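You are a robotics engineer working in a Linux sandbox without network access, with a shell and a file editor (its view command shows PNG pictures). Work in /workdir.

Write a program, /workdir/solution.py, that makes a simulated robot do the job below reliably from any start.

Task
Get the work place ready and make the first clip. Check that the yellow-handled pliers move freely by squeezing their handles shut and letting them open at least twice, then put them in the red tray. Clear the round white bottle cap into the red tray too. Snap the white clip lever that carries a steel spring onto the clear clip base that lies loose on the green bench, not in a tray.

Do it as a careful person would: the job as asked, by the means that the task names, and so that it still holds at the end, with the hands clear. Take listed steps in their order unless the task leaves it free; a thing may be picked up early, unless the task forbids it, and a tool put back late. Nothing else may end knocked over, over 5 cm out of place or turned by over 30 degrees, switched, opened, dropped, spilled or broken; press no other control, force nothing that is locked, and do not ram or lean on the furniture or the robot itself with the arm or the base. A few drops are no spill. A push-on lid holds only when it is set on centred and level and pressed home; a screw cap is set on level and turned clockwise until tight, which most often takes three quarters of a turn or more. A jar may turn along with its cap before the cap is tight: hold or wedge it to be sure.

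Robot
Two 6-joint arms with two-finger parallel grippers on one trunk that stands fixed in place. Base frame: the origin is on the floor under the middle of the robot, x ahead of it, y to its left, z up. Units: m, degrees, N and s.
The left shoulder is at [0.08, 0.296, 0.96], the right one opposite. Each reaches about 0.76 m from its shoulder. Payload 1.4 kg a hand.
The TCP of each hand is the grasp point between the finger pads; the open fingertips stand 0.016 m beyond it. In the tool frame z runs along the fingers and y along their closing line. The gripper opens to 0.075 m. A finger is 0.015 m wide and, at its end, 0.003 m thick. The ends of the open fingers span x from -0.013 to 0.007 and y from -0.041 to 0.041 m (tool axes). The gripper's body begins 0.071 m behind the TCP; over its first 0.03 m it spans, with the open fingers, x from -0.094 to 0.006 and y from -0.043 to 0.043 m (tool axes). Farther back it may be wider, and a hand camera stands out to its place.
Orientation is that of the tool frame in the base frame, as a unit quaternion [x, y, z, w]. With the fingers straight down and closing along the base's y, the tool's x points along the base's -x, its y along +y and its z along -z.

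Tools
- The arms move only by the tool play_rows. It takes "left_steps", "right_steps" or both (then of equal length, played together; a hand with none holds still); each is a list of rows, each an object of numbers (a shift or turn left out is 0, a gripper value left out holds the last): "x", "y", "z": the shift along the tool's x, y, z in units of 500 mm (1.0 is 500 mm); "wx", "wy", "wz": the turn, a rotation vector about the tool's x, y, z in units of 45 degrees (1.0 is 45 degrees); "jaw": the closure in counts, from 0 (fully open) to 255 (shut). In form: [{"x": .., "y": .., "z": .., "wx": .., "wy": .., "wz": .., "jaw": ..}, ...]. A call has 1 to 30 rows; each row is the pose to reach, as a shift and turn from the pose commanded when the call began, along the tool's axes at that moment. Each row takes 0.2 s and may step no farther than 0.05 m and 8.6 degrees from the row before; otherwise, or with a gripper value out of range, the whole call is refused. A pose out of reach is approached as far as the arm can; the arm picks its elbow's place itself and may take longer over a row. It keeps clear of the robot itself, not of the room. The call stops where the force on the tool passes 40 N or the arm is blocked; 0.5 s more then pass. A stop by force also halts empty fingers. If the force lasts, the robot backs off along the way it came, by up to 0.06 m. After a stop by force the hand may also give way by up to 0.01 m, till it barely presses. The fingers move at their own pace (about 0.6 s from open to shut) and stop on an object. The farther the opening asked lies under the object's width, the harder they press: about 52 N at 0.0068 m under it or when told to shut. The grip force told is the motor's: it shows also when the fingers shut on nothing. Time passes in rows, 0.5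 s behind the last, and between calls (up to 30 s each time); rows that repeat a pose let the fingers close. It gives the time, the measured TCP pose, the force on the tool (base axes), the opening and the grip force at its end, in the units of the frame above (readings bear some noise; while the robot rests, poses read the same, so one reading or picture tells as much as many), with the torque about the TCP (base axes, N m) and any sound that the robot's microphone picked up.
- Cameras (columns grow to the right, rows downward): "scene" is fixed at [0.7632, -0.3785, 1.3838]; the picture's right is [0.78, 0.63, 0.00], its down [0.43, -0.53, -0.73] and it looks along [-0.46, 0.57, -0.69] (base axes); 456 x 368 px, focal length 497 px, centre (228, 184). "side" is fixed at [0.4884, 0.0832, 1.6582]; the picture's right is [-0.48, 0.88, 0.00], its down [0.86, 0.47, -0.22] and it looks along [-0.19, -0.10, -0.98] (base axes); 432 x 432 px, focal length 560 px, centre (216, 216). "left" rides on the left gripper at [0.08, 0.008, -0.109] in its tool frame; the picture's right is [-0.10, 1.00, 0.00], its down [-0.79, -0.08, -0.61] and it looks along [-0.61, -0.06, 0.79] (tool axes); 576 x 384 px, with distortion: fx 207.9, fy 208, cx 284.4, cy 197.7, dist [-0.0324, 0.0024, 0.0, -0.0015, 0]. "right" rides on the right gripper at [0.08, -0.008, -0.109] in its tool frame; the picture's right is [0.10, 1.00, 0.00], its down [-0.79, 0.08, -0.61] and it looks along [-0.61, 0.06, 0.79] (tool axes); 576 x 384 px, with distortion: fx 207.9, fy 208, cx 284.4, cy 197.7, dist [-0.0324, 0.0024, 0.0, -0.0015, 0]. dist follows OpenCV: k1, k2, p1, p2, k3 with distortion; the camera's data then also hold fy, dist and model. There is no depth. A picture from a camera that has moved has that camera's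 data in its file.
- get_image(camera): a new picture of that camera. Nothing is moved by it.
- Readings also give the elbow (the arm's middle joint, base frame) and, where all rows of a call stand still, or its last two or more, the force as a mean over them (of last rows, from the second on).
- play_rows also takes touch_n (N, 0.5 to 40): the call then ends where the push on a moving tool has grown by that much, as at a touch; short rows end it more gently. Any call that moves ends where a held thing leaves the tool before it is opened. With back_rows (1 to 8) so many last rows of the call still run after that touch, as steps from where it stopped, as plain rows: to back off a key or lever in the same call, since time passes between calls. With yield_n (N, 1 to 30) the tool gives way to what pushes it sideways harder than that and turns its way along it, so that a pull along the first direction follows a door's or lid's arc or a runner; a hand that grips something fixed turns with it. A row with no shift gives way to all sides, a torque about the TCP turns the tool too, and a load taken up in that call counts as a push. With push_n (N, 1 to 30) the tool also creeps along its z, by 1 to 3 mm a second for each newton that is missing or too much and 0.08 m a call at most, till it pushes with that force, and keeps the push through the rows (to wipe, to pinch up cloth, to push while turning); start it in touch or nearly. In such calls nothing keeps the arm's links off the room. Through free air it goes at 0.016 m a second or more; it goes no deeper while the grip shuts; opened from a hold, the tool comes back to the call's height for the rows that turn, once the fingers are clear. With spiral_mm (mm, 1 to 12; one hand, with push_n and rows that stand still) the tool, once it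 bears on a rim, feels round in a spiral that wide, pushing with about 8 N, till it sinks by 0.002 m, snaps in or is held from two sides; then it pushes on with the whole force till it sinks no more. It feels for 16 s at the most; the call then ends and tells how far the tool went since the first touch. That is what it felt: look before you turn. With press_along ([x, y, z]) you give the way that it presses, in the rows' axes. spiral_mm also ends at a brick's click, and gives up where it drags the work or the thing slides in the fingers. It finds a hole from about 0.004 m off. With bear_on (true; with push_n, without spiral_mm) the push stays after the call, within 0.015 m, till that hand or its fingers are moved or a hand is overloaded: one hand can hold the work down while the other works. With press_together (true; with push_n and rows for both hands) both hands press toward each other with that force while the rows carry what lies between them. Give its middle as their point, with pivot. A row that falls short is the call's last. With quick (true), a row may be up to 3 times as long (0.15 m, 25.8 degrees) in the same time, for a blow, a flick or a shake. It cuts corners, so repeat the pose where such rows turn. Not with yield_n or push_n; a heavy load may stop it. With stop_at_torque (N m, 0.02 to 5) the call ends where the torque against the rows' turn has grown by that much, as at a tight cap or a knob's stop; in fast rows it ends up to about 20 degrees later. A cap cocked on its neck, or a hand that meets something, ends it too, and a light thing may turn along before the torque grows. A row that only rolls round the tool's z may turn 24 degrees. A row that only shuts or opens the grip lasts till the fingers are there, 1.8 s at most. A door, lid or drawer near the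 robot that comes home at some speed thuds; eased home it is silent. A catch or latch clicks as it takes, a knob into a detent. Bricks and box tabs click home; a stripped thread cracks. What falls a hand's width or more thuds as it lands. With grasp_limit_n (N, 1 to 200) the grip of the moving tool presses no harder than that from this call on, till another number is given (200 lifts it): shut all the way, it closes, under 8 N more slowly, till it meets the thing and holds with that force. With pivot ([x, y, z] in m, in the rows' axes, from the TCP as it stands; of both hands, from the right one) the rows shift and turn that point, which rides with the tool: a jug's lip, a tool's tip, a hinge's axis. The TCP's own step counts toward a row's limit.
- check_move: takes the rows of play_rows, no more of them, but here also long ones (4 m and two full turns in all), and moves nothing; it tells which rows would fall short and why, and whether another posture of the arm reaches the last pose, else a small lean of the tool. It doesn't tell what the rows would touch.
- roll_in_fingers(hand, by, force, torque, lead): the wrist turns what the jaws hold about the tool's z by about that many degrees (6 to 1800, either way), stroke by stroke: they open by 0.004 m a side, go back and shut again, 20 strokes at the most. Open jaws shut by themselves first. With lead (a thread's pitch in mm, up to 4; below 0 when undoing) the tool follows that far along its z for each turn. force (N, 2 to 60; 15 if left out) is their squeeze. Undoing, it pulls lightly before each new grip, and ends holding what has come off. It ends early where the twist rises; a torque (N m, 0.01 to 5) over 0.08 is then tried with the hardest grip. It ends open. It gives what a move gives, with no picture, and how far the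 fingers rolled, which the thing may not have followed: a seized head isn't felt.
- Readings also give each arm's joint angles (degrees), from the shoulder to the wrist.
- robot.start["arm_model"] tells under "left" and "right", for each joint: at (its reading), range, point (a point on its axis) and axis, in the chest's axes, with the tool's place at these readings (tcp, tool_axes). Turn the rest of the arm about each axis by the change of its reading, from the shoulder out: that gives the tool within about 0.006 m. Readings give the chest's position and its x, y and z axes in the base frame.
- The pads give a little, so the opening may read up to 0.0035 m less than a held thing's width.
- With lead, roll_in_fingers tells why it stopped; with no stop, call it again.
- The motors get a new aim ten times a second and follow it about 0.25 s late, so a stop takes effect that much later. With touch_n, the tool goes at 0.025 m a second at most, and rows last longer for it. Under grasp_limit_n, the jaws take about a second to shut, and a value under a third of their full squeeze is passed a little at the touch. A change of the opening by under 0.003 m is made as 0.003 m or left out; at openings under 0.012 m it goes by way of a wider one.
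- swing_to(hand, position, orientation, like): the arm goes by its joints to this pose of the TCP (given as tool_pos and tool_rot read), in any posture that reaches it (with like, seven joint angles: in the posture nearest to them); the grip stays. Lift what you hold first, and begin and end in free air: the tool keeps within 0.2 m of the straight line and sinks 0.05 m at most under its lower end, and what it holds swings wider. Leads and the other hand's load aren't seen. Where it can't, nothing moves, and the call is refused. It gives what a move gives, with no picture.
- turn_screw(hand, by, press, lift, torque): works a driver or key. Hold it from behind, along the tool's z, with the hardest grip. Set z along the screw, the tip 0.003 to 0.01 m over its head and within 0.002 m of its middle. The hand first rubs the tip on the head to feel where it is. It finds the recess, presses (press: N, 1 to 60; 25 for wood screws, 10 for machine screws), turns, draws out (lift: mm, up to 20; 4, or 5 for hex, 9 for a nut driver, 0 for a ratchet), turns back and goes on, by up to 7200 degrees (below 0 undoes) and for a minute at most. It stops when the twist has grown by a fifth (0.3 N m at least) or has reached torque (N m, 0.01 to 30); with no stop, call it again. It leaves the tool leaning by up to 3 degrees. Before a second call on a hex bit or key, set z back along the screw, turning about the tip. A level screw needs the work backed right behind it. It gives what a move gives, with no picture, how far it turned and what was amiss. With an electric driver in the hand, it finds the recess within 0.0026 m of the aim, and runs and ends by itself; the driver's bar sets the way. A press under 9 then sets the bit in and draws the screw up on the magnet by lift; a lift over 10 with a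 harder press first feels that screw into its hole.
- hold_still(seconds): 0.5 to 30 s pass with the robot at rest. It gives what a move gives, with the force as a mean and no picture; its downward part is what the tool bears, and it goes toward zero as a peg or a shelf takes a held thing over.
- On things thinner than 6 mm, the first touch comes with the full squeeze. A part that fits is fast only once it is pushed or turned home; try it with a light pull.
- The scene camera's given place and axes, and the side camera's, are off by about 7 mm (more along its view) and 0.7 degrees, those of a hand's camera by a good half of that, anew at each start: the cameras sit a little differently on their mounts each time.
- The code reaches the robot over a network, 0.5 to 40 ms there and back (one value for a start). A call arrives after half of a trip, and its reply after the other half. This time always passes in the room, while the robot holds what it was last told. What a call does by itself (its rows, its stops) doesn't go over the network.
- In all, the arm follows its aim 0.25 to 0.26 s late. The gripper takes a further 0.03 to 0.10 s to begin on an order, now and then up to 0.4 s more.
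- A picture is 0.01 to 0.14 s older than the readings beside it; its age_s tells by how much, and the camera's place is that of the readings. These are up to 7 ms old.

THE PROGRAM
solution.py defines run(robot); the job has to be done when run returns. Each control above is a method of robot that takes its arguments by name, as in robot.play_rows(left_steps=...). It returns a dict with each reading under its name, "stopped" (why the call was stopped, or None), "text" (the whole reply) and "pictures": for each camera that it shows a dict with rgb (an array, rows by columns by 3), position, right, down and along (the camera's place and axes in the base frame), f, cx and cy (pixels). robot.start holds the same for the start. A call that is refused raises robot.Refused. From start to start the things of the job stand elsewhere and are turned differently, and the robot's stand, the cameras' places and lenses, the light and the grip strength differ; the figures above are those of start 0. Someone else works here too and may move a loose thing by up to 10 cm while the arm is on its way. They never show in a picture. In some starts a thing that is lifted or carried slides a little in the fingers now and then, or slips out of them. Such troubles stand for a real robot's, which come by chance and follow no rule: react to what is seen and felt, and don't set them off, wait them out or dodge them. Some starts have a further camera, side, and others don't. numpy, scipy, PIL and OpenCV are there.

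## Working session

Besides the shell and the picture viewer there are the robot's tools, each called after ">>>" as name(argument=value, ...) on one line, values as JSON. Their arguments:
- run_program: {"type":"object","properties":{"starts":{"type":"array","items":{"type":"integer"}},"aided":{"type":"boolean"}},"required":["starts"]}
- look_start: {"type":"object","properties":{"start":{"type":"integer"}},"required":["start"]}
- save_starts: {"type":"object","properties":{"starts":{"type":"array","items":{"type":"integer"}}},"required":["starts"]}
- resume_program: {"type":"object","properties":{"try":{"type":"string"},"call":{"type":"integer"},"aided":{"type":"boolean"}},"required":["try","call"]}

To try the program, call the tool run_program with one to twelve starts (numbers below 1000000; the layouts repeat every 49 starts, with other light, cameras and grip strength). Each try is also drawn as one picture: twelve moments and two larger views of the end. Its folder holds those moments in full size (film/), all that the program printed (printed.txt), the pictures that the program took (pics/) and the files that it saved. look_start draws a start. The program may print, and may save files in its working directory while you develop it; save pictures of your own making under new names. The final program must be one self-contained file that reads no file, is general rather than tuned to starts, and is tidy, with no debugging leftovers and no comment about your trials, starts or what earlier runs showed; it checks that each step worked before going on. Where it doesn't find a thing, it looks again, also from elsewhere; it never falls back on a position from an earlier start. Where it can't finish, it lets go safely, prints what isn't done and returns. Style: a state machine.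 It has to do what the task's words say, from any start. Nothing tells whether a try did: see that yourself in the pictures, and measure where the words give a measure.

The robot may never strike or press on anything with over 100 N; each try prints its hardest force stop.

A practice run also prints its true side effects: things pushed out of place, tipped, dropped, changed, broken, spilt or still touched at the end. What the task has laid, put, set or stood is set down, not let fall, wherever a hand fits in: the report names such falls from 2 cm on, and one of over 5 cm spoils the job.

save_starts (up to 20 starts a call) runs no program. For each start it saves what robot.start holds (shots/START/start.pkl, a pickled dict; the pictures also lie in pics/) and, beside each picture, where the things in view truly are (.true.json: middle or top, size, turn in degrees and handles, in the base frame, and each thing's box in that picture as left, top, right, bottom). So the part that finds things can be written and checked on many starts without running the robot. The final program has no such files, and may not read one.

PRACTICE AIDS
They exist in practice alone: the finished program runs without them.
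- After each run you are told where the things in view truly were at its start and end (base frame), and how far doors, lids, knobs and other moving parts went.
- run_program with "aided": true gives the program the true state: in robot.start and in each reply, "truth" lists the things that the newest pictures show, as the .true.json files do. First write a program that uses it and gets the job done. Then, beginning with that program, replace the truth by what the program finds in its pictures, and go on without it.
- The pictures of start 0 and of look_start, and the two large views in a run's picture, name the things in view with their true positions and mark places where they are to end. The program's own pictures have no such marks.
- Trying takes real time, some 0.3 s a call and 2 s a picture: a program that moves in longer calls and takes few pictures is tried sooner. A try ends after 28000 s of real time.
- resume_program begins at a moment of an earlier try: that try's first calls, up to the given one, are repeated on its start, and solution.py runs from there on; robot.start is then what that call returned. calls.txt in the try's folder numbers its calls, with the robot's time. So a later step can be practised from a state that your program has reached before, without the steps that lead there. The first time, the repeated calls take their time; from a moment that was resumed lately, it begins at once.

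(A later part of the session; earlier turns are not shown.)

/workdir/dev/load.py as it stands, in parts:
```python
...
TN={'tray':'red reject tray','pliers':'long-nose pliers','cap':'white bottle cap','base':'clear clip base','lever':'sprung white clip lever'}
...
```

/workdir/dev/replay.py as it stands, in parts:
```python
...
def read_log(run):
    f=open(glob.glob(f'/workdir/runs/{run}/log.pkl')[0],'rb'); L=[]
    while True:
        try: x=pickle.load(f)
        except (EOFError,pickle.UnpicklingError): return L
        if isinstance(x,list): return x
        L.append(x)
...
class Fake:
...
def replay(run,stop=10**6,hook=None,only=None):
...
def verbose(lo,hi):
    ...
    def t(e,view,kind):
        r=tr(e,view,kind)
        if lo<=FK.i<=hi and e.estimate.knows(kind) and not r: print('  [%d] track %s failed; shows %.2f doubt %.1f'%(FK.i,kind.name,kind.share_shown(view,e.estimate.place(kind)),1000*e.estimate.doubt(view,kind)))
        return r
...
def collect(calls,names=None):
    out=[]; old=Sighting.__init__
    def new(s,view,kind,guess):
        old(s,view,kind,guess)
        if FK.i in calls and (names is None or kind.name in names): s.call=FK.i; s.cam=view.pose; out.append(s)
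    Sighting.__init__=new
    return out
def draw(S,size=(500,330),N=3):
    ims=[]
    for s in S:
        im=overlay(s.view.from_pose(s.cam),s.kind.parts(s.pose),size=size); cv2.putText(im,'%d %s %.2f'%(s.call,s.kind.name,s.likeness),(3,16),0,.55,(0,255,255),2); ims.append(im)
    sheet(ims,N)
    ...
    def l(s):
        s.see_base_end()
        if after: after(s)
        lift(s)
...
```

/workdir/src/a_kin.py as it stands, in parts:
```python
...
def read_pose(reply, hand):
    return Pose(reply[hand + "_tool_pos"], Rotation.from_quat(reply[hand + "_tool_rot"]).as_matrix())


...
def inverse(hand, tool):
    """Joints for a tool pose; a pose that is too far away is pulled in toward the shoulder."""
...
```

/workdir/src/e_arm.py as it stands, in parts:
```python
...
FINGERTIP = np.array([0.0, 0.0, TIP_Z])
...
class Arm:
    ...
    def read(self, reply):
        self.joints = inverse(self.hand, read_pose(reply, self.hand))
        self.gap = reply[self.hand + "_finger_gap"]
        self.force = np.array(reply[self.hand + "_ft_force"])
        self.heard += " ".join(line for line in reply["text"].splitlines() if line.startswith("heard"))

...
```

```bash
cd /workdir; cat > dev/t1.py <<'E'
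exec(open('/workdir/dev/replay.py').read())
run,lo,hi=sys.argv[1],int(sys.argv[2]),int(sys.argv[3])
L=read_log(run)
for i in range(lo,hi+1):
    n,k,r=L[i]
    T={t['name']:t for t in r.get('truth',[])}
    tr=' '.join('%s %s y%d t%d'%(a,(np.array(T[b]['centre'])*1000).round(1),T[b]['yaw'],T[b]['tilt']) for a,b in TN.items() if b in T and a in sys.argv[4:])
    if n=='get_image': print(i,'img',k['camera'],tr); continue
    h='left' if 'left_steps' in k else 'right'
    p=read_pose(r,h)
    print(i,h[0],len(k[h+'_steps']),'tip',(p(FINGERTIP)*1000).round(1),'F',r[h+'_ft_force'],'gap %.1f'%(r[h+'_finger_gap']*1000),tr,[l for l in r['text'].splitlines() if l.startswith('heard')] or '')
E
python3 dev/t1.py 038_start4 160 179 base; python3 dev/t1.py 038_start8 135 150 base;  python3 dev/t1.py 038_start16 170 187 base
```

```text
160 img left base [642.   5. 753.] y54 t0
161 l 1 tip [645.1   6.2 770.3] F [-3.0, 1.1, 2.0] gap 0.0 base [642.   5. 753.] y54 t0 
162 l 5 tip [645.6   7.  755. ] F [-3.1, 2.4, 2.3] gap 0.0 base [642.   5. 753.] y54 t0 
163 l 2 tip [646.3   6.4 754.8] F [-5.6, 3.8, 4.0] gap 0.0 base [642.   4. 753.] y54 t0 
164 l 1 tip [647.2   5.3 757.4] F [1.6, -1.7, -2.0] gap 0.0 base [642.   4. 753.] y54 t0 
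165 img left base [642.   4. 753.] y54 t0
166 l 1 tip [647.2   5.  757.7] F [6.1, -2.9, -3.5] gap 0.0 base [642.   4. 753.] y54 t0 
167 l 1 tip [645.5   6.7 756.1] F [1.0, -0.2, -1.5] gap 0.0 base [642.   4. 754.] y55 t0 
168 l 1 tip [645.    6.3 755.6] F [-1.2, 0.5, -1.2] gap 0.0 base [642.   4. 753.] y55 t0 
169 l 1 tip [644.5   6.9 755.4] F [0.3, -0.7, -1.6] gap 0.0 base [642.   4. 753.] y55 t0 
170 l 1 tip [645.2   5.7 756.8] F [1.2, -1.0, -3.7] gap 0.0 base [642.   4. 753.] y55 t0 
171 img left base [642.   4. 753.] y55 t0
172 l 2 tip [643.    6.9 752.9] F [-4.0, 2.5, 4.9] gap 0.0 base [642.   4. 753.] y55 t0 
173 l 13 tip [552.7  39.9 751.3] F [4.8, -1.2, -1.2] gap 0.0 base [641.   4. 753.] y55 t0 
174 l 1 tip [554.8  41.4 753.1] F [1.4, -1.0, -1.5] gap 0.0 base [641.   4. 753.] y55 t0 
175 l 3 tip [554.6  41.4 752.8] F [-1.5, -0.4, -0.7] gap 0.0 base [641.   4. 753.] y55 t0 
176 l 6 tip [554.5  43.  797. ] F [1.2, -0.2, -3.8] gap 0.0 base [641.   4. 753.] y55 t0 
177 l 4 tip [553.8  42.6 862.3] F [-1.6, 0.3, -2.8] gap 0.0 base [641.   4. 753.] y55 t0 
178 l 2 tip [554.1  43.1 862.4] F [2.5, -0.7, -2.0] gap 75.0 base [641.   4. 753.] y55 t0 
179 img left base [641.   4. 753.] y55 t0
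135 l 1 tip [541.6  37.  757.9] F [1.3, -1.4, 1.7] gap 0.0 base [546.  38. 754.] y155 t0 
136 l 1 tip [541.8  34.6 759.1] F [1.5, -1.6, -1.3] gap 0.0 base [546.  38. 753.] y155 t0 
137 l 1 tip [540.3  35.9 758.8] F [-0.4, 0.6, 0.7] gap 0.0 base [546.  38. 753.] y155 t0 
138 l 1 tip [540.8  35.8 758.8] F [-0.6, 0.1, 1.0] gap 0.0 base [546.  38. 753.] y155 t0 
139 l 1 tip [542.   35.5 759.5] F [0.5, -0.7, 1.4] gap 0.0 base [546.  38. 753.] y155 t0 
140 img left base [546.  38. 753.] y155 t0
141 l 1 tip [540.9  36.3 759. ] F [-3.1, 2.5, 1.7] gap 0.0 base [546.  38. 753.] y155 t0 
142 l 1 tip [541.7  36.1 758.6] F [-1.1, 0.3, 1.3] gap 0.0 base [546.  38. 753.] y155 t0 
143 l 1 tip [540.7  36.5 756.5] F [-7.0, 6.5, 4.4] gap 0.0 base [546.  38. 753.] y155 t0 
144 l 13 tip [468.3  91.2 755.2] F [3.6, -4.4, 0.4] gap 0.0 base [547.  40. 753.] y161 t0 
145 l 1 tip [469.1  90.3 755.6] F [0.1, -0.5, -0.1] gap 0.0 base [547.  40. 753.] y161 t0 
146 l 3 tip [469.1  90.4 755.6] F [1.2, -0.5, -0.3] gap 0.0 base [547.  40. 753.] y161 t0 
147 l 6 tip [468.5  90.1 799. ] F [0.6, -0.4, -2.3] gap 0.0 base [547.  40. 753.] y161 t0 
148 l 4 tip [468.   90.5 862.8] F [2.5, -1.6, -1.4] gap 0.0 base [547.  40. 753.] y161 t0 
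149 l 2 tip [468.6  90.9 864.7] F [-0.1, 0.3, -2.2] gap 74.8 base [547.  40. 753.] y161 t0 
150 img left base [547.  40. 753.] y161 t0
170 img left base [601.  67. 753.] y-73 t0
171 l 1 tip [603.4  56.9 758.9] F [0.2, 1.5, -1.7] gap 0.0 base [601.  67. 753.] y-73 t0 
172 l 1 tip [604.6  55.9 760.7] F [5.8, -3.1, -1.8] gap 0.0 base [601.  67. 753.] y-73 t0 
173 l 1 tip [603.7  57.8 759.7] F [1.5, 0.2, 0.8] gap 0.0 base [601.  67. 753.] y-73 t0 
174 l 1 tip [603.6  57.9 759.7] F [-3.4, 1.1, 0.8] gap 0.0 base [601.  67. 753.] y-73 t0 
175 l 1 tip [604.   58.1 759.7] F [-4.6, 2.8, 0.7] gap 0.0 base [601.  67. 753.] y-73 t0 
176 l 1 tip [603.9  57.7 759.7] F [-4.7, 3.3, 1.6] gap 0.0 base [601.  67. 753.] y-73 t0 
177 l 1 tip [601.3  57.3 756. ] F [3.6, -1.2, 4.2] gap 0.0 base [601.  67. 753.] y-73 t0 
178 l 13 tip [506.4  58.4 755.5] F [5.9, -2.4, -0.1] gap 0.0 base [587.  66. 757.] y-76 t90 
179 l 1 tip [508.1  60.2 755.6] F [1.3, -0.8, 1.6] gap 0.0 base [587.  66. 757.] y-76 t90 
180 l 3 tip [507.3  59.7 755.4] F [1.3, -1.0, 0.3] gap 0.0 base [587.  66. 757.] y-76 t90 
181 l 6 tip [507.6  60.1 799.2] F [3.2, -1.9, -3.3] gap 0.0 base [587.  66. 757.] y-76 t90 
182 l 4 tip [509.4  60.4 860.3] F [-0.8, 0.0, -4.0] gap 0.0 base [587.  66. 757.] y-76 t90 
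183 l 2 tip [509.3  59.3 861.5] F [1.0, 0.2, -1.8] gap 75.0 base [587.  66. 757.] y-76 t90 
184 img left base [587.  66. 757.] y-76 t90
185 l 2 tip [509.8  58.3 892.9] F [-1.0, 0.9, -3.6] gap 75.0 base [587.  66. 757.] y-76 t90 
186 l 4 tip [425.5  95.4 880.2] F [-1.6, -0.9, 0.5] gap 75.0 base [587.  66. 757.] y-76 t90 
187 img left base [587.  66. 757.] y-76 t90
```

```bash
cd /workdir; for s in 19 30 31 45; do echo "=== $s"; grep -v "lined aim\|press \|lowered\|missed at" runs/038_start$s/dbg.txt | cut -c1-150 | head -48; done
```

```text
=== 19
[16] survey 13s ['tray [0. 0.] 0', 'pliers [1. 2.] -2', 'cap [ 1. -0.] 0', 'base [1. 0.] -1', 'lever [0. 1.] -0']
[16] choose pliers left ease 11.9 face 180 lean 10 bank 0
[36] reached pliers miss [ 0.17 -0.05 -0.01] q [-27.  45.  90.  36.   6.  38.]
[48] confirmed pliers [2. 3.] -3 true z,tilt 755.0 0
[48] choose pliers left ease 5.3 face 180 lean 30 bank 0 goal [590. -89.] -51
[63] reached pliers miss [-0.3   0.16 -0.13] q [-40.  31. 119.  11.  23.  50.]
[66] took pliers gap 16.3 held [ 0.36  0.   20.8 ]
[82] set down pliers
[85] confirmed pliers [ 6. -2.] -4 true z,tilt 772.0 16
[85] relay 0.0s cap none
[85] slide 1.3s cap left ease 9.7 face 60 lean -0 bank 45 goal [591.  18.] 0
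[105] reached cap miss  q [-32.  61.  76.  -3.   1. -89.]
[113] confirmed cap [-1.  2.] 0 true z,tilt 755.0 0
[113] relay 0.0s cap none
[113] slide 1.2s cap left ease 9.7 face 60 lean -0 bank 45 goal [589.  19.] 0
[134] reached cap miss  q [-32.  61.  76.  -2.   1. -89.]
[142] confirmed cap [-3.  3.] 0 true z,tilt 755.0 0
Setback in putting the cap in the tray: the cap cannot be reached
[142] relay 0.0s cap none
[142] slide 1.3s cap left ease 9.7 face 60 lean -0 bank 45 goal [585.  21.] 0
[166] reached cap miss  q [-32.  61.  77.  -3.   1. -89.]
[174] confirmed cap [-5.  3.] 0 true z,tilt 755.0 0
[174] relay 0.0s cap none
[174] slide 1.2s cap left ease 9.7 face 60 lean -0 bank 45 goal [584.  21.] 0
[194] reached cap miss  q [-32.  61.  77.  -4.   1. -89.]
[202] confirmed cap [-7.  4.] 0 true z,tilt 755.0 0
Setback in putting the cap in the tray: the cap cannot be reached
[202] relay 0.0s cap none
[202] slide 1.1s cap left ease 9.7 face 60 lean -0 bank 45 goal [580.  23.] 0
[226] reached cap miss  q [-32.  60.  78.  -4.   1. -89.]
[234] confirmed cap [-8.  5.] 0 true z,tilt 755.0 0
[234] relay 5.2s cap left ease -0.6 face 160 lean 36 bank 0 goal [525.   0.] 0
[234] slide 1.2s cap left ease 9.7 face 60 lean -0 bank 45 goal [577.  25.] 0
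[264] reached cap miss  q [-32.  60.  79.  -4.   1. -89.]
[272] confirmed cap [-10.   6.] 0 true z,tilt 755.0 0
Setback in putting the cap in the tray: the cap cannot be reached
[272] relay 4.5s cap left ease 0.1 face 160 lean 36 bank 0 goal [525.   0.] 0
[272] slide 1.1s cap left ease 9.7 face 60 lean -0 bank 45 goal [574.  26.] 0
[301] reached cap miss  q [-32.  60.  79.  -4.   1. -89.]
[309] confirmed cap [-12.   7.] 0 true z,tilt 755.0 0
[309] relay 4.3s cap left ease 0.2 face 160 lean 36 bank 0 goal [525.   0.] 0
[309] slide 1.1s cap left ease 9.7 face 60 lean -0 bank 45 goal [510.  15.] 0
Setback in putting the cap in the tray: the fingers did not get down to the cap
[327] relay 4.2s cap left ease -0.1 face 160 lean 36 bank 0 goal [525.   0.] 0
[327] slide 1.0s cap left ease 9.7 face 60 lean -0 bank 45 goal [511.  14.] 0
[349] reached cap miss  q [-32.  60.  80.  -6.   1. -89.]
[357] confirmed cap [-12.   7.] 0 true z,tilt 755.0 0
[357] relay 4.0s cap left ease -0.3 face 160 lean 36 bank 0 goal [525.   0.] 0
=== 30
[16] survey 12s ['tray [3. 0.] 0', 'pliers [5. 1.] -3', 'cap [3. 0.] 0', 'base [ 5. -1.] 1', 'lever [ 6. -1.] -0']
[16] choose pliers left ease 11.9 face 0 lean 10 bank 0
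Setback in checking the pliers: the place of the pliers has changed
[38] found pliers [ 4. -0.] -3 True
[38] choose pliers right ease 11.9 face 180 lean 10 bank 0
[54] reached pliers miss [-0.37  0.27 -0.27] q [34. 49. 84. 38.  4. 23.]
[66] confirmed pliers [4. 1.] -3 true z,tilt 755.0 0
[66] choose pliers right ease 11.5 face 180 lean -0 bank 0 goal [ 516. -200.] 89
[82] reached pliers miss [ 0.36 -0.06  0.03] q [33. 48. 86. 46.  1. 24.]
[85] took pliers gap 16.5 held [-1.67  0.   17.54]
   [call 86] stopped in row 7 (right hand): the held thing left the tool; the commanded pose is now the measured one []
Setback in putting the pliers in the tray: right arm: the pliers slipped out of the fingers
[98] found pliers [3. 0.] -2 True
[98] choose pliers right ease 11.5 face 180 lean -0 bank 0 goal [ 516. -200.] 89
[116] reached pliers miss [0.57 0.18 0.16] q [26. 50. 82. 48.  1. 45.]
[119] took pliers gap 16.5 held [-1.44  0.   17.67]
   [call 120] stopped in row 4 (right hand): the held thing left the tool; the commanded pose is now the measured one []
Setback in putting the pliers in the tray: right arm: the pliers slipped out of the fingers
[132] found pliers [ 3. -1.] -2 True
[132] choose pliers right ease 11.5 face 180 lean -0 bank 0 goal [ 516. -201.] 89
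[146] reached pliers miss [ 0.41 -0.08 -0.03] q [25. 49. 85. 47.  1. 39.]
[149] took pliers gap 16.3 held [-1.84  0.   17.47]
[164] set down pliers
[167] confirmed pliers [1. 1.] -4 true z,tilt 771.0 16
[167] relay 3.4s cap right ease 3.0 face -160 lean 36 bank 0 goal [625. -75.] 30
[167] slide 0.6s cap right ease 9.7 face -90 lean -0 bank -45 goal [573. -16.] 0
Setback in putting the cap in the tray: the place of the cap has changed
[192] found cap [2. 1.] 0 True
[192] relay 3.5s cap right ease 3.6 face -160 lean 36 bank 0 goal [ 625. -100.] 30
[192] slide 0.6s cap right ease 9.7 face -90 lean -0 bank -45 goal [571. -15.] 0
[212] reached cap miss  q [ 30.  64.  69.   4. -20.  71.]
[220] confirmed cap [ 5. -2.] 0 true z,tilt 755.0 0
[220] relay 3.3s cap right ease 3.5 face -160 lean 36 bank 0 goal [ 625. -100.] 30
[220] slide 0.6s cap right ease 9.7 face -90 lean -0 bank -45 goal [572. -17.] 0
[246] reached cap miss  q [ 30.  64.  69.   5. -20.  71.]
[254] confirmed cap [ 3. -1.] 0 true z,tilt 755.0 0
[254] choose cap right ease 2.3 face -160 lean 36 bank 0 goal [ 545. -220.] -40
[292] reached cap miss  q [21. 69. 49. 25.  1.  3.]
[295] took cap gap 27.5 held [ 3.56  0.   21.96]
[310] set down cap
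[313] confirmed cap [ 0. -0.] 0 true z,tilt 759.0 0
[313] choose lever left ease 11.4 face 0 lean 18 bank 0
[313] choose base left ease 12.0 face 0 lean 5 bank 0
[363] reached lever miss [ 0.77 -1.15  0.31] q [-24.  47.  86.  44.  17.  72.]
[366] took lever gap 14.3 held [ 6.71  0.   14.81]
[373] behind gap 14.3 held [ 7.49 -0.02 14.81] q [-21.  48.  84.  45.  -2. -12.] T [-3.  2.  6.] 0 8|0
[385]   felt at z 3.2
[470] behind gap 14.3 held [ 7.73 -0.01 14.81] q [-21.  48.  84.  45.  -2.  -9.] T [-5.  2.  7.] 0 8|0
=== 31
[16] survey 13s ['tray [-3. -4.] 0', 'cap [-4. -4.] 0', 'base [-5. -6.] 2', 'lever [-5. -7.] 1', 'pliers [-5. -7.] -2']
[16] choose pliers left ease 11.9 face 0 lean 10 bank 0
[35] reached pliers miss [-0.22 -0.04  0.1 ] q [-40.  43.  93.  30.   3.  17.]
[47] confirmed pliers [-8. -4.] -1 true z,tilt 755.0 0
[47] choose pliers right ease 9.7 face 0 lean 38 bank 0 goal [ 545. -120.] 146
[63] reached pliers miss [-0.66 -0.06 -0.35] q [ 49.  50.  84.  31. -35. -71.]
[66] took pliers gap 16.6 held [ 3.9  0.  18.8]
[77] set down pliers
[80] confirmed pliers [-8. -1.] -1 true z,tilt 771.0 16
[80] relay 0.0s cap none
[80] slide 0.4s cap right ease 9.7 face -60 lean -0 bank -45 goal [594.  27.] 0
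Setback in putting the cap in the tray: the place of the cap has changed
[91] found cap [-8. -2.] 0 True
[91] relay 4.9s cap left ease 2.8 face 140 lean 36 bank 0 goal [550.   0.] 0
[91] slide 0.6s cap left ease 10.5 face 60 lean -0 bank 25 goal [532.  93.] 0
[91] choose cap right ease 1.9 face 180 lean 36 bank 0 goal [ 575. -104.] 40
[126] reached cap miss  q [ 35.  67.  52.  28. -20. -33.]
[129] took cap gap 27.7 held [ 3.93  0.   21.91]
[150] set down cap
[153] confirmed cap [-8. -3.] 0 true z,tilt 759.0 0
[153] choose lever left ease 6.9 face 0 lean 18 bank 0
[153] relay 2.0s base left ease 11.1 face 0 lean 20 bank 0 goal [450. 100.] 60
[177] reached base miss [-0.13 -0.4  -0.12] q [-19.  46.  89.  21.   6.  13.]
[180] took base gap 13.7 held [ 5.07  0.   17.77]
[188] set down base
[191] confirmed base [-10.  -2.] 0 true z,tilt 753.0 0
[191] choose base left ease 12.0 face 0 lean 5 bank 0
[215] reached lever miss [0.49 0.3  0.14] q [-20.  44.  91.  33.  17.  65.]
[218] took lever gap 14.0 held [ 7.58  0.   14.29]
[223] behind gap 14.0 held [ 6.86  0.11 14.29] q [-33.  46.  86.  44.  -4. -87.] T [-2.  2.  8.] -1 1|0
[231]   felt at z 3.1
[276] behind gap 14.0 held [ 6.87  0.07 14.29] q [-32.  45.  87.  44.  -4. -96.] T [-2. -2. 10.] -1 1|0
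[304]   IN [-0.36  1.31  0.93]
[311] pull True [ 0.27  0.17 -0.  ] T [-0.  0.  0.] 0 1|1 base z 760.0
The job is done.
=== 45
[16] survey 13s ['tray [ 1. -3.] 0', 'cap [ 3. -3.] 0', 'base [ 0. -3.] 1', 'lever [-1. -4.] 1', 'pliers [-1. -5.] -2']
[16] choose pliers left ease 11.9 face 0 lean 10 bank 0
[37] reached pliers miss [ 0.13  0.43 -0.36] q [-50.  49.  82.  50.  10. 105.]
[49] confirmed pliers [-6. -8.] -3 true z,tilt 755.0 0
[49] choose pliers right ease 8.5 face 0 lean -0 bank -8 goal [ 578. -150.] -60
[77] reached pliers miss [-0.52  0.14  0.26] q [48. 54. 73. 49. -6.  8.]
[80] took pliers gap 16.1 held [ 2.05  0.   20.13]
[94] set down pliers
[97] confirmed pliers [-2. -7.] -3 true z,tilt 771.0 16
[97] relay 0.0s cap none
[97] slide 0.3s cap right ease 9.7 face 120 lean -0 bank 45 goal [592. -31.] 0
[114] reached cap miss  q [ 11.  65.  68.   2.  15. -76.]
Setback in putting the cap in the tray: the place of the cap has changed
[129] found cap [171. -32.] 0 False
[129] choose lever left ease 10.7 face 0 lean 18 bank 0
[129] relay 1.5s base left ease 8.0 face 0 lean -0 bank 8 goal [425.  50.] 60
Setback in snapping the lever onto the base: the place of the base has changed
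[136] found base [-5. -3.] 0 True
[136] choose lever left ease 10.6 face 0 lean 18 bank 0
[136] choose base left ease 12.0 face 0 lean 5 bank 0
[155] reached lever miss [-0.06 -0.21 -0.06] q [-26.  43.  95.  34.  18.  70.]
[158] took lever gap 14.3 held [ 6.84  0.   14.33]
[163] behind gap 14.3 held [ 7.5   0.2  14.33] q [-33.  47.  85.  41.   1.  -3.] T [ 2. -1.  5.] -1 3|0
[174]   felt at z 3.6
[208] behind gap 14.3 held [ 7.43  0.21 14.33] q [-33.  46.  86.  41.   1.  -4.] T [3. 1. 7.] -1 3|0
[217]   IN [ 1.01 -0.79  1.93]
[224] pull True [ 0.84 -0.67  0.  ] T [-0.  0. -0.] 1 5|5 base z 760.0
The job is done.
```

```bash
cd /workdir; for s in 20 28 35 44; do echo "=== $s"; grep -v "lined aim\|press \|lowered\|missed at" runs/038_start$s/dbg.txt | cut -c1-170 | head -42; done; echo; grep -v "lined aim\|press \|lowered\|missed at" runs/038_start19/dbg.txt | cut -c1-150 | sed -n 49,90p
```

```text
=== 20
[16] survey 17s ['tray [ 2. -2.] 0', 'pliers [ 5. -3.] -3', 'cap [ 3. -3.] 0', 'base [ 3. -3.] -0', 'lever [ 3. -3.] 0']
[16] choose pliers left ease 11.9 face 180 lean 10 bank 0
Setback in checking the pliers: the place of the pliers has changed
[30] found pliers [-2. -4.] -7 True
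[30] choose pliers left ease 11.9 face 0 lean 10 bank 0
   [call 39] None ["left hand out of reach, approached as far as the arm can: row 4 (row 4: the arm would meet the robot's body; short by 0.005 m and 0.0 degrees)"]
Setback in checking the pliers: left arm: a pose was out of reach
[42] choose pliers left ease 11.9 face 0 lean 10 bank 0
   [call 51] None ["left hand out of reach, approached as far as the arm can: row 3 (row 3: the arm would meet the robot's body; short by 0.004 m and 0.0 degrees)"]
Setback in checking the pliers: left arm: a pose was out of reach
[54] choose pliers left ease 11.9 face 0 lean 10 bank 0
   [call 64] None ["left hand out of reach, approached as far as the arm can: row 3 (row 3: the arm would meet the robot's body; short by 0.005 m and 0.0 degrees)"]
Setback in checking the pliers: left arm: a pose was out of reach
[67] choose pliers left ease 11.9 face 0 lean 10 bank 0
   [call 80] None ["left hand out of reach, approached as far as the arm can: row 3 (row 3: the arm would meet the robot's body; short by 0.005 m and 0.0 degrees)"]
Setback in checking the pliers: left arm: a pose was out of reach
[83] choose pliers left ease 11.9 face 0 lean 10 bank 0
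   [call 95] None ["left hand out of reach, approached as far as the arm can: row 3 (row 3: the arm would meet the robot's body; short by 0.005 m and 0.0 degrees)"]
Setback in checking the pliers: left arm: a pose was out of reach
[98] choose pliers left ease 11.9 face 0 lean 10 bank 0
   [call 109] None ["left hand out of reach, approached as far as the arm can: row 3 (row 3: the arm would meet the robot's body; short by 0.005 m and 0.0 degrees)"]
Setback in checking the pliers: left arm: a pose was out of reach
[112] choose pliers right ease 10.7 face 0 lean 30 bank 0 goal [ 491. -109.] -117
[133] reached pliers miss [ 0.02  0.13 -0.58] q [ 62.  54.  76.  41. -28. -65.]
[136] took pliers gap 16.2 held [ 3.91  0.   18.21]
[151] set down pliers
[154] confirmed pliers [1. 1.] -2 true z,tilt 774.0 18
[154] choose cap right ease 10.1 face 180 lean 36 bank 0 goal [ 526. -111.] 0
[187] reached cap miss  q [ 45.  60.  66.  30. -25. -40.]
[190] took cap gap 27.4 held [ 3.24  0.   21.54]
[207] set down cap
[210] confirmed cap [2. 2.] 0 true z,tilt 759.0 0
[210] choose lever left ease 6.9 face 0 lean 18 bank 0
[210] relay 1.9s base left ease 11.7 face 180 lean 10 bank 0 goal [375. 125.] 60
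[228] reached base miss [-0.53 -0.33 -0.38] q [-25.  35. 109.  33.   9.  89.]
[231] took base gap 13.7 held [-4.1  0.  18.9]
[242] set down base
[245] confirmed base [-0.  2.] -0 true z,tilt 753.0 0
[245] choose base left ease 12.0 face 0 lean 5 bank 0
[275] reached lever miss [-0.09 -0.27 -0.05] q [-23.  34. 111.  26.  17.  67.]
[278] took lever gap 14.3 held [ 6.82  0.   14.34]
[283] behind gap 14.3 held [ 9.14  0.02 14.34] q [-37.  32. 112.  33.  -5. -83.] T [1. 3. 5.] -1 3|0
=== 28
[16] survey 14s ['tray [1. 1.] 0', 'pliers [5. 1.] -3', 'cap [ 3. -0.] 0', 'base [ 4. -0.] 0', 'lever [ 4. -1.] -0']
[16] choose pliers right ease 11.9 face 180 lean 10 bank 0
[41] reached pliers miss [-0.43  0.21 -0.36] q [ 31.  56.  70.  47.  -4. -32.]
[53] confirmed pliers [7. 0.] -2 true z,tilt 755.0 0
[53] choose pliers right ease 7.2 face 180 lean 30 bank -7 goal [ 607. -123.] -22
[68] reached pliers miss [-0.05  0.53 -0.37] q [ 42.  39. 104.  20. -24. -41.]
[71] took pliers gap 16.0 held [ 1.5   0.   22.25]
[91] set down pliers
[94] confirmed pliers [9. 2.] -2 true z,tilt 772.0 16
[94] relay 2.6s cap right ease 1.5 face -160 lean 36 bank 0 goal [575.   0.] -30
[94] slide 0.6s cap right ease 10.5 face 120 lean -0 bank 25 goal [498.  67.] 0
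[94] choose cap right ease 1.5 face 180 lean 36 bank 0 goal [601. -87.] 60
[123] reached cap miss  q [ 34.  64.  58.  27. -19. -29.]
[126] took cap gap 27.5 held [ 4.21  0.   21.06]
[144] set down cap
[147] confirmed cap [ 5. -0.] 0 true z,tilt 759.0 0
[147] choose lever left ease 9.6 face 0 lean 18 bank 0
[147] relay 1.4s base left ease 10.8 face 0 lean 20 bank 0 goal [400. 150.] 120
Setback in snapping the lever onto the base: the place of the base has changed
[168] found base [3. 2.] -0 True
[168] choose lever left ease 9.8 face 0 lean 18 bank 0
[168] relay 1.5s base left ease 10.8 face 0 lean 20 bank 0 goal [400. 150.] 120
Setback in snapping the lever onto the base: the place of the base has changed
[187] found base [3. 2.] -0 True
[187] choose lever left ease 9.8 face 0 lean 18 bank 0
[187] relay 1.2s base left ease 10.8 face 0 lean 20 bank 0 goal [400. 150.] 120
Setback in snapping the lever onto the base: the place of the base has changed
[206] found base [4. 3.] -1 True
[206] choose lever left ease 9.6 face 0 lean 18 bank 0
[206] relay 1.5s base left ease 10.7 face 0 lean 20 bank 0 goal [400. 150.] 120
Setback in snapping the lever onto the base: the place of the base has changed
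[228] found base [4. 2.] -1 True
[228] choose lever left ease 9.6 face 0 lean 18 bank 0
[228] relay 1.3s base left ease 10.7 face 0 lean 20 bank 0 goal [400. 150.] 120
Setback in snapping the lever onto the base: the place of the base has changed
[250] found base [5. 2.] -0 True
[250] choose lever left ease 9.5 face 0 lean 18 bank 0
[250] relay 1.3s base left ease 10.7 face 0 lean 20 bank 0 goal [400. 150.] 120
Setback in snapping the lever onto the base: the place of the base has changed
[268] found base [5. 2.] -1 True
[268] choose lever left ease 9.4 face 0 lean 18 bank 0
[268] relay 1.2s base left ease 10.7 face 0 lean 20 bank 0 goal [400. 150.] 120
=== 35
[16] survey 13s ['tray [-5. -2.] 0', 'pliers [-6. -2.] -3', 'cap [-6.  0.] 0', 'base [-8. -2.] 1', 'lever [-7. -1.] 0']
[16] relay 2.6s pliers left ease 11.9 face 0 lean 10 bank 0 goal [410.  -1.] 60
[34] reached pliers miss [-0.   -0.73 -0.34] q [-33.  52.  76.  44.  11.  73.]
[37] took pliers gap 16.3 held [ 1.98  0.   17.87]
[45] set down pliers
[48] confirmed pliers [-10.   1.] -5 true z,tilt 755.0 0
[48] choose pliers left ease 11.9 face 0 lean 10 bank 0
[76] reached pliers miss [-0.44  0.45  0.14] q [-37.  50.  81.  44.  -9. -87.]
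[88] confirmed pliers [-9.  2.] -2 true z,tilt 755.0 0
[88] choose pliers right ease 9.8 face 180 lean 10 bank 0 goal [466. -87.] 77
Setback in putting the pliers in the tray: the place of the pliers has changed
[104] found pliers [-8.  2.] -1 True
[104] choose pliers right ease 9.8 face 180 lean 10 bank 0 goal [445. -75.] 55
Setback in putting the pliers in the tray: the place of the pliers has changed
[120] found pliers [-8.  2.] -1 True
[120] choose pliers right ease 9.8 face 180 lean 10 bank 0 goal [445. -75.] 55
Setback in putting the pliers in the tray: the place of the pliers has changed
[136] found pliers [-7.  2.] -1 True
[136] choose pliers right ease 9.8 face 180 lean 10 bank 0 goal [446. -76.] 55
Setback in putting the pliers in the tray: the place of the pliers has changed
[152] found pliers [-7.  3.] -1 True
[152] choose pliers right ease 9.8 face 180 lean 10 bank 0 goal [446. -75.] 55
Setback in putting the pliers in the tray: the place of the pliers has changed
[168] found pliers [-8.  3.] -1 True
[168] choose pliers right ease 9.8 face 180 lean 10 bank 0 goal [467. -86.] 77
Setback in putting the pliers in the tray: the place of the pliers has changed
[184] found pliers [-6.  2.] -1 True
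[184] choose pliers right ease 9.8 face 180 lean 10 bank 0 goal [467. -85.] 77
Setback in putting the pliers in the tray: the place of the pliers has changed
[195] choose cap left ease 10.3 face 120 lean 36 bank 0 goal [461. -70.] 0
[214] reached cap miss  q [-24.  59.  67.  19. -20. -31.]
[217] took cap gap 27.8 held [ 3.24  0.   21.6 ]
[229] set down cap
[232] confirmed cap [-7.  1.] 0 true z,tilt 759.0 0
[232] choose lever left ease 9.8 face 0 lean 18 bank 0
[232] choose base left ease 12.0 face 0 lean 5 bank 0
[252] reached lever miss [-0.23  0.38  0.  ] q [-16.  36. 107.  23.  16.  61.]
[255] took lever gap 14.4 held [ 6.9   0.   14.41]
[260] behind gap 14.4 held [ 8.78  0.34 14.41] q [-23.  31. 113.  29.  -3. -45.] T [1. 3. 8.] 0 1|0
[268]   felt at z 3.7
[281]   IN [2.13 1.58 1.3 ]
[289] pull True [ 0.34 -0.34 -0.  ] T [-0.  0. -1.] 1 6|6 base z 762.0
=== 44
[16] survey 15s ['pliers [ 7. -1.] -3', 'cap [5. 1.] 0', 'base [6. 2.] -0', 'lever [5. 1.] -0', 'tray [7. 1.] 0']
[16] choose pliers left ease 11.9 face 180 lean 10 bank 0
[36] reached pliers miss [ 0.54  0.34 -0.17] q [-40.  39. 101.  34.  -7. -52.]
[48] confirmed pliers [ 7. -3.] -2 true z,tilt 755.0 0
[48] choose pliers right ease 11.3 face 0 lean 20 bank 0 goal [ 420. -137.] 171
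[65] reached pliers miss [-0.65 -0.03 -0.13] q [52. 56. 70. 39. 13. 39.]
[68] took pliers gap 16.2 held [ 3.05  0.   18.49]
[86] set down pliers
[89] confirmed pliers [ 5. -0.] -2 true z,tilt 773.0 16
[89] choose cap left ease 7.0 face 80 lean 36 bank 0 goal [ 433. -171.] 20
[123] reached cap miss  q [-16.  63.  58.  56. -35. -85.]
[126] took cap gap 28.1 held [ 4.1  0.  21.9]
[138] set down cap
[141] confirmed cap [7. 0.] 0 true z,tilt 759.0 0
[141] choose lever left ease 5.5 face 0 lean 18 bank 0
[141] relay 2.5s base right ease 7.8 face 0 lean 38 bank -6 goal [450. 100.] -120
[168] reached base miss [ 0.16 -0.2  -0.03] q [30. 60. 68. 16. 16. 31.]
Setback in snapping the lever onto the base: the fingers missed the base
[178] found base [5. 2.] -178 True
[178] choose lever left ease 5.7 face 0 lean 18 bank 0
[178] relay 2.5s base right ease 8.4 face 180 lean 38 bank 0 goal [475. 125.] 60
[210] reached base miss [-0.16  0.45 -0.62] q [27. 64. 61. 24. 25. 35.]
[213] took base gap 13.3 held [ 0.39  0.   21.68]
[223] set down base
[226] confirmed base [5. 2.] -179 true z,tilt 753.0 0
[226] choose base left ease 12.0 face 0 lean 5 bank 0
[265] reached lever miss [-0.43  0.1   0.27] q [-21.  65.  51.  47.   7.  18.]
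[268] took lever gap 14.2 held [ 6.61  0.   14.76]
[273] behind gap 14.2 held [ 7.85 -0.08 14.76] q [-28.  51.  79.  53.  -4. -93.] T [ 7. -1.  7.] -177 7|0
[283]   felt at z 4.1
[322] behind gap 14.2 held [ 7.81 -0.08 14.76] q [-28.  50.  79.  53.  -4. -95.] T [ 6. -0.  7.] -178 7|0
[384] behind gap 14.2 held [ 7.78  0.01 14.76] q [-28.  50.  80.  52.  -4. -96.] T [6. 1. 8.] -178 7|0
[441] behind gap 14.2 held [ 7.76  0.09 14.76] q [-28.  50.  80.  52.  -4. -97.] T [7. 1. 8.] -179 7|0
[503] behind gap 14.2 held [ 7.64  0.02 14.76] q [-28.  50.  79.  53.  -4. -97.] T [6. 1. 6.] -179 8|0
[551] behind gap 14.2 held [ 7.53  0.04 14.76] q [-28.  50.  79.  53.  -4. -97.] T [7. 1. 8.] -179 9|0
[588] behind gap 14.2 held [ 7.45  0.12 14.76] q [-28.  50.  80.  52.  -4. -97.] T [ 8. -0.  7.] -178 9|0
[627] behind gap 14.2 held [ 7.34  0.08 14.76] q [-28.  50.  80.  52.  -4. -97.] T [ 8. -2.  7.] -178 10|0
[683] behind gap 14.2 held [ 7.29  0.02 14.76] q [-28.  50.  79.  53.  -4. -97.] T [ 8. -0.  6.] -179 10|0
[736] behind gap 14.2 held [ 7.22  0.1  14.76] q [-28.  50.  79.  52.  -4. -97.] T [ 8. -2.  6.] -179 10|0
Setback in snapping the lever onto the base: the posts did not enter the lever's notches
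[805] set down lever
[805] choose lever left ease 11.3 face 0 lean 18 bank 0

[357] slide 1.1s cap left ease 9.7 face 60 lean -0 bank 45 goal [511.  15.] 0
[382] reached cap miss  q [-31.  60.  79.  -4.   1. -89.]
[390] confirmed cap [-12.   7.] 0 true z,tilt 755.0 0
Setback in putting the cap in the tray: the cap cannot be reached
[390] relay 4.0s cap left ease 0.9 face 160 lean 36 bank 0 goal [525.   0.] 0
[390] slide 1.0s cap left ease 9.7 face 60 lean -0 bank 45 goal [508.  16.] 0
[406] reached cap miss  q [-32.  59.  81.  -5.   1. -89.]
[414] confirmed cap [-12.   6.] 0 true z,tilt 755.0 0
[414] relay 4.1s cap left ease 1.2 face 160 lean 36 bank 0 goal [525.   0.] 0
[414] slide 1.1s cap left ease 9.7 face 60 lean -0 bank 45 goal [508.  16.] 0
[432] reached cap miss  q [-32.  59.  80.  -5.   1. -89.]
[440] confirmed cap [-12.   7.] 0 true z,tilt 755.0 0
Setback in putting the cap in the tray: the cap cannot be reached
[440] relay 4.1s cap left ease 1.7 face 160 lean 36 bank 0 goal [525.   0.] 0
[440] slide 1.1s cap left ease 9.7 face 60 lean -0 bank 45 goal [506.  17.] 0
[468] reached cap miss  q [-32.  59.  81.  -5.   1. -89.]
[476] confirmed cap [-13.   7.] 0 true z,tilt 755.0 0
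[476] relay 4.2s cap left ease 2.3 face 160 lean 36 bank 0 goal [525.   0.] 0
[476] slide 1.1s cap left ease 9.7 face 60 lean -0 bank 45 goal [505.  18.] 0
[501] reached cap miss  q [-32.  59.  81.  -5.   1. -89.]
Setback in putting the cap in the tray: the place of the cap has changed
[509] choose lever left ease 9.7 face 0 lean 18 bank 0
[509] relay 1.8s base left ease 10.1 face 180 lean 38 bank 0 goal [425.  75.] 60
[538] reached base miss [0.33 0.11 0.85] q [-31.  62.  64.  27.  27.  41.]
Setback in snapping the lever onto the base: the fingers missed the base
[548] found base [-13.   6.] -1 True
[548] choose lever left ease 10.0 face 0 lean 18 bank 0
[548] relay 1.9s base left ease 10.2 face 180 lean 38 bank 0 goal [425.  75.] 60
[586] reached base miss [1.11 0.93 0.67] q [-30.  58.  72.  18.  22.  31.]
Setback in snapping the lever onto the base: the fingers missed the base
[596] found base [-13.   7.] -2 True
[596] choose lever left ease 9.8 face 0 lean 18 bank 0
[596] relay 1.8s base left ease 10.2 face 180 lean 38 bank 0 goal [425.  75.] 60
[627] reached base miss [0.32 0.09 0.57] q [-30.  58.  71.  19.  22.  32.]
Setback in snapping the lever onto the base: the fingers missed the base
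[635] found base [-15.   7.] -2 True
[635] choose lever left ease 9.8 face 0 lean 18 bank 0
[635] relay 1.8s base left ease 10.2 face 180 lean 38 bank 0 goal [425.  75.] 60
[669] reached base miss [ 1.   -0.8   0.84] q [-29.  57.  74.  15.  18.  25.]
Setback in snapping the lever onto the base: the fingers missed the base
[677] found base [-14.   6.] -1 True
[677] choose lever left ease 9.8 face 0 lean 18 bank 0
```

```bash
cd /workdir; cp -r src old/src5; python3 dev/t1.py 038_start44 160 178 base;  python3 dev/t1.py 038_start19 530 542 base; python3 dev/t1.py 038_start20 31 42 pliers; python3 - <<'E'
exec(open('/workdir/dev/replay.py').read())
L=read_log('038_start20'); r=L[39][2]; print(r['text']); print(inverse('left',read_pose(r,'left')))
E
```

```text
160 r 1 tip [563.7  21.3 754. ] F [2.8, 2.4, -1.2] gap 26.1 base [560.  21. 753.] y-114 t0 
161 r 1 tip [562.9  22.5 754.7] F [4.0, 1.7, -2.3] gap 26.1 base [560.  21. 753.] y-114 t0 
162 r 1 tip [563.   22.4 755.7] F [10.7, 5.8, -3.3] gap 26.1 base [560.  21. 753.] y-114 t0 
163 r 1 tip [564.2  21.8 756.9] F [-8.2, -4.8, 2.5] gap 26.1 base [560.  21. 753.] y-114 t0 
164 r 1 tip [564.7  22.5 756.5] F [2.2, -0.2, 1.4] gap 26.1 base [560.  21. 753.] y-114 t0 
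165 r 1 tip [564.5  22.2 755.9] F [1.1, -0.2, 1.6] gap 26.1 base [560.  21. 753.] y-114 t0 
166 r 1 tip [563.4  21.9 754.6] F [-4.1, -2.9, 1.8] gap 26.1 base [560.  21. 753.] y-114 t0 
167 r 1 tip [563.7  21.6 755.4] F [4.5, 2.8, -2.3] gap 26.1 base [560.  21. 753.] y-114 t0 
168 img right base [560.  21. 753.] y-114 t0
169 r 5 tip [563.9  21.2 754.9] F [4.0, 2.4, -1.7] gap 0.0 base [560.  21. 753.] y-114 t0 
170 r 2 tip [563.9  21.2 755. ] F [4.4, 1.8, -0.9] gap 0.0 base [560.  21. 753.] y-114 t0 
171 r 1 tip [563.7  20.2 754.5] F [-3.3, -1.5, 1.2] gap 0.0 base [560.  21. 753.] y-114 t0 
172 r 3 tip [563.7  20.3 754.7] F [0.0, 0.3, -0.6] gap 9.9 base [560.  21. 753.] y-114 t0 
173 r 6 tip [563.3  19.1 796.5] F [-2.0, -1.1, -2.0] gap 9.9 base [560.  21. 753.] y-114 t0 
174 r 5 tip [563.5  17.9 885.3] F [-4.9, -2.5, -3.9] gap 9.9 base [560.  21. 753.] y-114 t0 
175 r 13 tip [ 354.7 -300.2 1126. ] F [2.7, 0.8, 4.6] gap 9.9 base [560.  21. 753.] y-114 t0 
176 l 1 tip [ 352.5  299.4 1124.4] F [-0.4, 1.7, -0.1] gap 75.1 base [560.  21. 753.] y-114 t0 
177 l 10 tip [422.6  95.  880.4] F [-0.6, 0.5, 0.2] gap 75.1 base [560.  21. 753.] y-114 t0 
178 img left base [560.  21. 753.] y-114 t0
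530 l 1 tip [581.1  48.3 757.6] F [-7.0, 4.4, 0.5] gap 25.8 base [584.  50. 753.] y17 t0 
531 l 1 tip [581.4  49.  757.5] F [-6.0, 2.8, 3.0] gap 25.8 base [584.  50. 753.] y17 t0 
532 l 1 tip [581.2  48.3 757.7] F [1.3, -1.5, 1.2] gap 25.8 base [584.  50. 753.] y17 t0 
533 l 1 tip [581.4  49.  757.6] F [-0.3, -0.9, 1.6] gap 25.8 base [584.  50. 753.] y17 t0 
534 l 1 tip [580.9  48.8 757.4] F [-6.9, 3.4, 1.6] gap 25.8 base [584.  50. 753.] y17 t0 
535 l 1 tip [580.9  48.8 757.5] F [-5.2, 2.9, 2.2] gap 25.8 base [584.  50. 753.] y17 t0 
536 l 1 tip [581.   49.  757.5] F [-1.2, 1.4, 2.6] gap 25.8 base [584.  50. 753.] y17 t0 
537 l 1 tip [581.   49.  757.5] F [-2.7, 1.0, 2.0] gap 25.8 base [584.  50. 753.] y17 t0 
538 l 1 tip [581.   49.  757.4] F [-2.2, 1.1, 2.3] gap 25.8 base [584.  50. 753.] y17 t0 
539 l 5 tip [583.2  46.4 758.8] F [-0.6, 0.2, 2.5] gap 2.7 base [584.  55. 753.] y8 t0 
540 l 2 tip [583.2  46.4 758.8] F [-1.8, 1.0, 1.6] gap 2.7 base [584.  55. 753.] y8 t0 
541 l 1 tip [583.4  46.2 759.5] F [-4.9, 2.3, 0.9] gap 2.7 base [584.  55. 753.] y8 t0 
542 l 3 tip [583.2  45.7 759.7] F [-0.8, 0.4, 0.6] gap 12.5 base [584.  55. 753.] y8 t0 
31 l 12 tip [272.4 115.4 846.4] F [-2.6, 2.1, -0.8] gap 75.0 pliers [305. 132. 755.] y178 t0 
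32 img left pliers [305. 132. 755.] y178 t0
33 l 3 tip [270.  113.5 793.6] F [1.0, 0.4, 2.4] gap 75.0 pliers [305. 132. 755.] y178 t0 
34 img left pliers [305. 132. 755.] y178 t0
35 l 2 tip [269.8 113.1 770.2] F [-0.3, 0.0, 2.0] gap 75.0 pliers [305. 132. 755.] y178 t0 
36 img left pliers [305. 132. 755.] y178 t0
37 l 1 tip [268.7 113.9 767.7] F [0.0, 0.9, 1.1] gap 75.0 pliers [305. 132. 755.] y178 t0 
38 l 1 tip [271.4 112.3 768.6] F [1.7, -1.0, -2.8] gap 75.0 pliers [305. 132. 755.] y178 t0 
39 l 6 tip [269.2 114.  760.7] F [-1.2, 0.6, 3.2] gap 75.0 pliers [305. 132. 755.] y178 t0 
40 l 1 tip [269.  113.9 760.8] F [0.1, 0.1, 1.9] gap 75.0 pliers [305. 132. 755.] y178 t0 
41 l 3 tip [268.9 113.9 760.7] F [0.0, 0.0, 1.8] gap 75.0 pliers [305. 132. 755.] y178 t0 
42 l 6 tip [267.9 114.4 803.9] F [1.5, 1.0, -1.9] gap 75.0 pliers [305. 132. 755.] y178 t0 
time: 69.3
left_tool_pos: [0.266, 0.1149, 0.7763]
left_tool_rot: [0.045, 0.993, -0.023, 0.103]
left_ft_force: [-1.2, 0.6, 3.2]
left_torque: [0.1, 0.04, 0.03]
left_finger_gap: 0.075
left_grip_force: 0.1
left_joint angles: [39.9, 17.8, 0.0, 135.0, 16.2, 95.1, 34.1]
left_elbow: [0.1371, 0.2351, 1.2113]
left hand out of reach, approached as far as the arm can: row 4 (row 4: the arm would meet the robot's body; short by 0.005 m and 0.0 degrees)
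right_tool_pos: [0.343, -0.3002, 1.1385]
right_tool_rot: [0.002, 0.953, -0.001, 0.301]
right_ft_force: [-0.1, 0.7, -1.6]
right_torque: [0.02, -0.07, -0.06]
right_finger_gap: 0.075
right_grip_force: 0.1
right_joint angles: [0.0, -10.5, 0.0, 80.4, 75.1, 90.1, 0.2]
right_elbow: [0.0319, -0.3, 1.22]
left joints allow a turn about the tool's z of: [100.0, -80.0]
chest position: [-0.0002, 0.0, 0.96]
chest axes: [[1.0, 0.0, 0.0], [0.0, 1.0, 0.0], [0.0, 0.0, 1.0]]
[-39.86  17.83 134.98  16.15   5.03  34.19]
```

```bash
cd /workdir; cat > dev/t2.py <<'E'
exec(open('/workdir/dev/replay.py').read())
run,lo,hi=sys.argv[1],int(sys.argv[2]),int(sys.argv[3])
verbose(lo,hi); S=collect(range(lo,hi+1),sys.argv[4:] or None)
job=replay(run,hi)
if S: draw(S[-9:],size=(400,270))
E
(SRC=old/src5 python3 dev/t2.py 038_start28 148 160 base; cp dev/a.png dev/b.png) | tail -40;  SRC=old/src5 python3 dev/t2.py 038_start35 89 100 pliers | tail -30
```

```text
  [151] fit pliers like 0.86 shown 0.77 size 35 moved [-5.3 -6.8  0.4] 12
  [151] fit pliers like 0.84 shown 0.78 size 35 moved [-1.  -2.8  0.6] 3
  [151]   take pliers res 1.2 0.2 5.0 0.2% 
  [151] fit tray like 0.86 shown 0.67 size 34 moved [-4.9  3.2 -0.6] -1
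  [151] fit tray like 0.85 shown 0.67 size 35 moved [ 2.1 -1.4 -0.9] -1
  [151]   take tray res -0.1 -0.3 -2.5 -0.6% 
  [151] fit base like 0.92 shown 1.00 size 16 moved [ 2.2  0.3 -3.4] -0
  [151] fit base like 0.92 shown 1.00 size 16 moved [ 2.   0.1 -3.2] -0
  [151]   take base res 0.6 -0.0 -0.1 -1.7% 
  [151] track cap failed; shows 1.00 doubt 2.3
  [151] fit lever like 0.97 shown 1.00 size 12 moved [0.  0.5 0.2] 1
  [151] fit lever like 0.97 shown 1.00 size 12 moved [ 0.2 -0.5  0.3] 1
  [151]   take lever res 0.5 -0.2 1.3 0.1% 
  [153] track pliers failed; shows 0.14 doubt 4.0
  [153] track tray failed; shows 0.12 doubt 3.7
  [153] fit base like 0.89 shown 1.00 size 20 moved [ 2.   1.1 -1.6] -0
  [153] fit base like 0.89 shown 1.00 size 20 moved [ 0.2 -1.9 -1.6] -0
  [153]   take base res 2.4 1.6 0.1 -0.6% 
  [153] track cap failed; shows 0.60 doubt 2.9
  [153] fit lever like 0.96 shown 1.00 size 14 moved [-0.2  0.5  0.5] 10
  [153] fit lever like 0.96 shown 1.00 size 14 moved [-0.1 -0.7  0.5] -0
  [153]   take lever res 0.8 -0.1 0.1 0.3% 
  [155] track pliers failed; shows 0.00 doubt 3.9
  [155] track tray failed; shows 0.02 doubt 3.6
  [155] fit base like 0.77 shown 1.00 size 22 moved [0.2 0.6 0. ] 0
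  [155] fit base like 0.77 shown 1.00 size 22 moved [ 0.5 -0.3  0.1] 1
  [155]   take base res 0.7 -0.5 0.9 -0.1% 
  [155] track cap failed; shows 0.00 doubt 3.1
  [155] fit lever like 0.87 shown 0.76 size 16 moved [-2.3  1.9  2.2] 10
  [155] fit lever like 0.87 shown 0.76 size 16 moved [-2.6 -0.5  2.5] 1
  [155]   take lever res 0.4 -0.3 0.5 1.9% 
stopped: end 160
  [92] fit pliers like 0.89 shown 1.00 size 65 moved [-0.9 -2.5  2.3] 0
  [92] fit pliers like 0.88 shown 1.00 size 65 moved [0.7 1.6 1.4] 1
  [92]   take pliers res -0.4 -2.3 0.4 0.5% 
  [92] fit tray like 0.84 shown 0.72 size 69 moved [-3.9 -4.1 -0.4] 1
  [92] fit tray like 0.84 shown 0.69 size 71 moved [ 2.9 -2.   0.5] 0
  [92]   take tray res 4.2 -2.3 1.8 -1.3% 
  [92] track base failed; shows 0.00 doubt 4.2
  [92] fit cap like 0.98 shown 0.59 size 9 moved [-7.5  0.4  2.2] 0
  [92] fit cap like 0.98 shown 0.59 size 9 moved [-2.8 -2.   2.4] 0
  [92]   take cap res 0.2 0.1 0.0 1.3% 
  [92] track lever failed; shows 0.00 doubt 3.8
  [94] fit pliers like 0.82 shown 0.41 size 80 moved [1.2 2.6 0.3] 1
  [94]   take pliers res -0.9 -2.5 1.3 -0.9% 
  [94] fit tray like 0.87 shown 0.81 size 88 moved [-1.  -1.2 -2.2] 2
  [94] fit tray like 0.83 shown 0.71 size 91 moved [ 1.9 -1.5  0.4] 1
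  [94]   take tray res 2.7 -6.6 2.5 -3.9% 
  [94] track base failed; shows 0.00 doubt 3.9
  [94] track cap failed; shows 0.13 doubt 3.3
  [94] track lever failed; shows 0.00 doubt 3.7
  [96] fit pliers like 0.51 shown 0.38 size 87 moved [-0.3  0.4  0.3] 2
  [96] track pliers failed; shows 0.38 doubt 3.4
  [96] fit tray like 0.80 shown 0.70 size 100 moved [ 2.  -1.7 -3. ] 3
  [96] fit tray like 0.83 shown 0.68 size 103 moved [ 1.7 -0.8 -1.6] 0
  [96]   take tray res 1.9 1.5 0.3 -1.7% 
  [96] track base failed; shows 0.00 doubt 4.0
  [96] track cap failed; shows 0.00 doubt 3.5
  [96] track lever failed; shows 0.00 doubt 3.8
Setback in putting the pliers in the tray: the place of the pliers has changed
stopped: end 100
```

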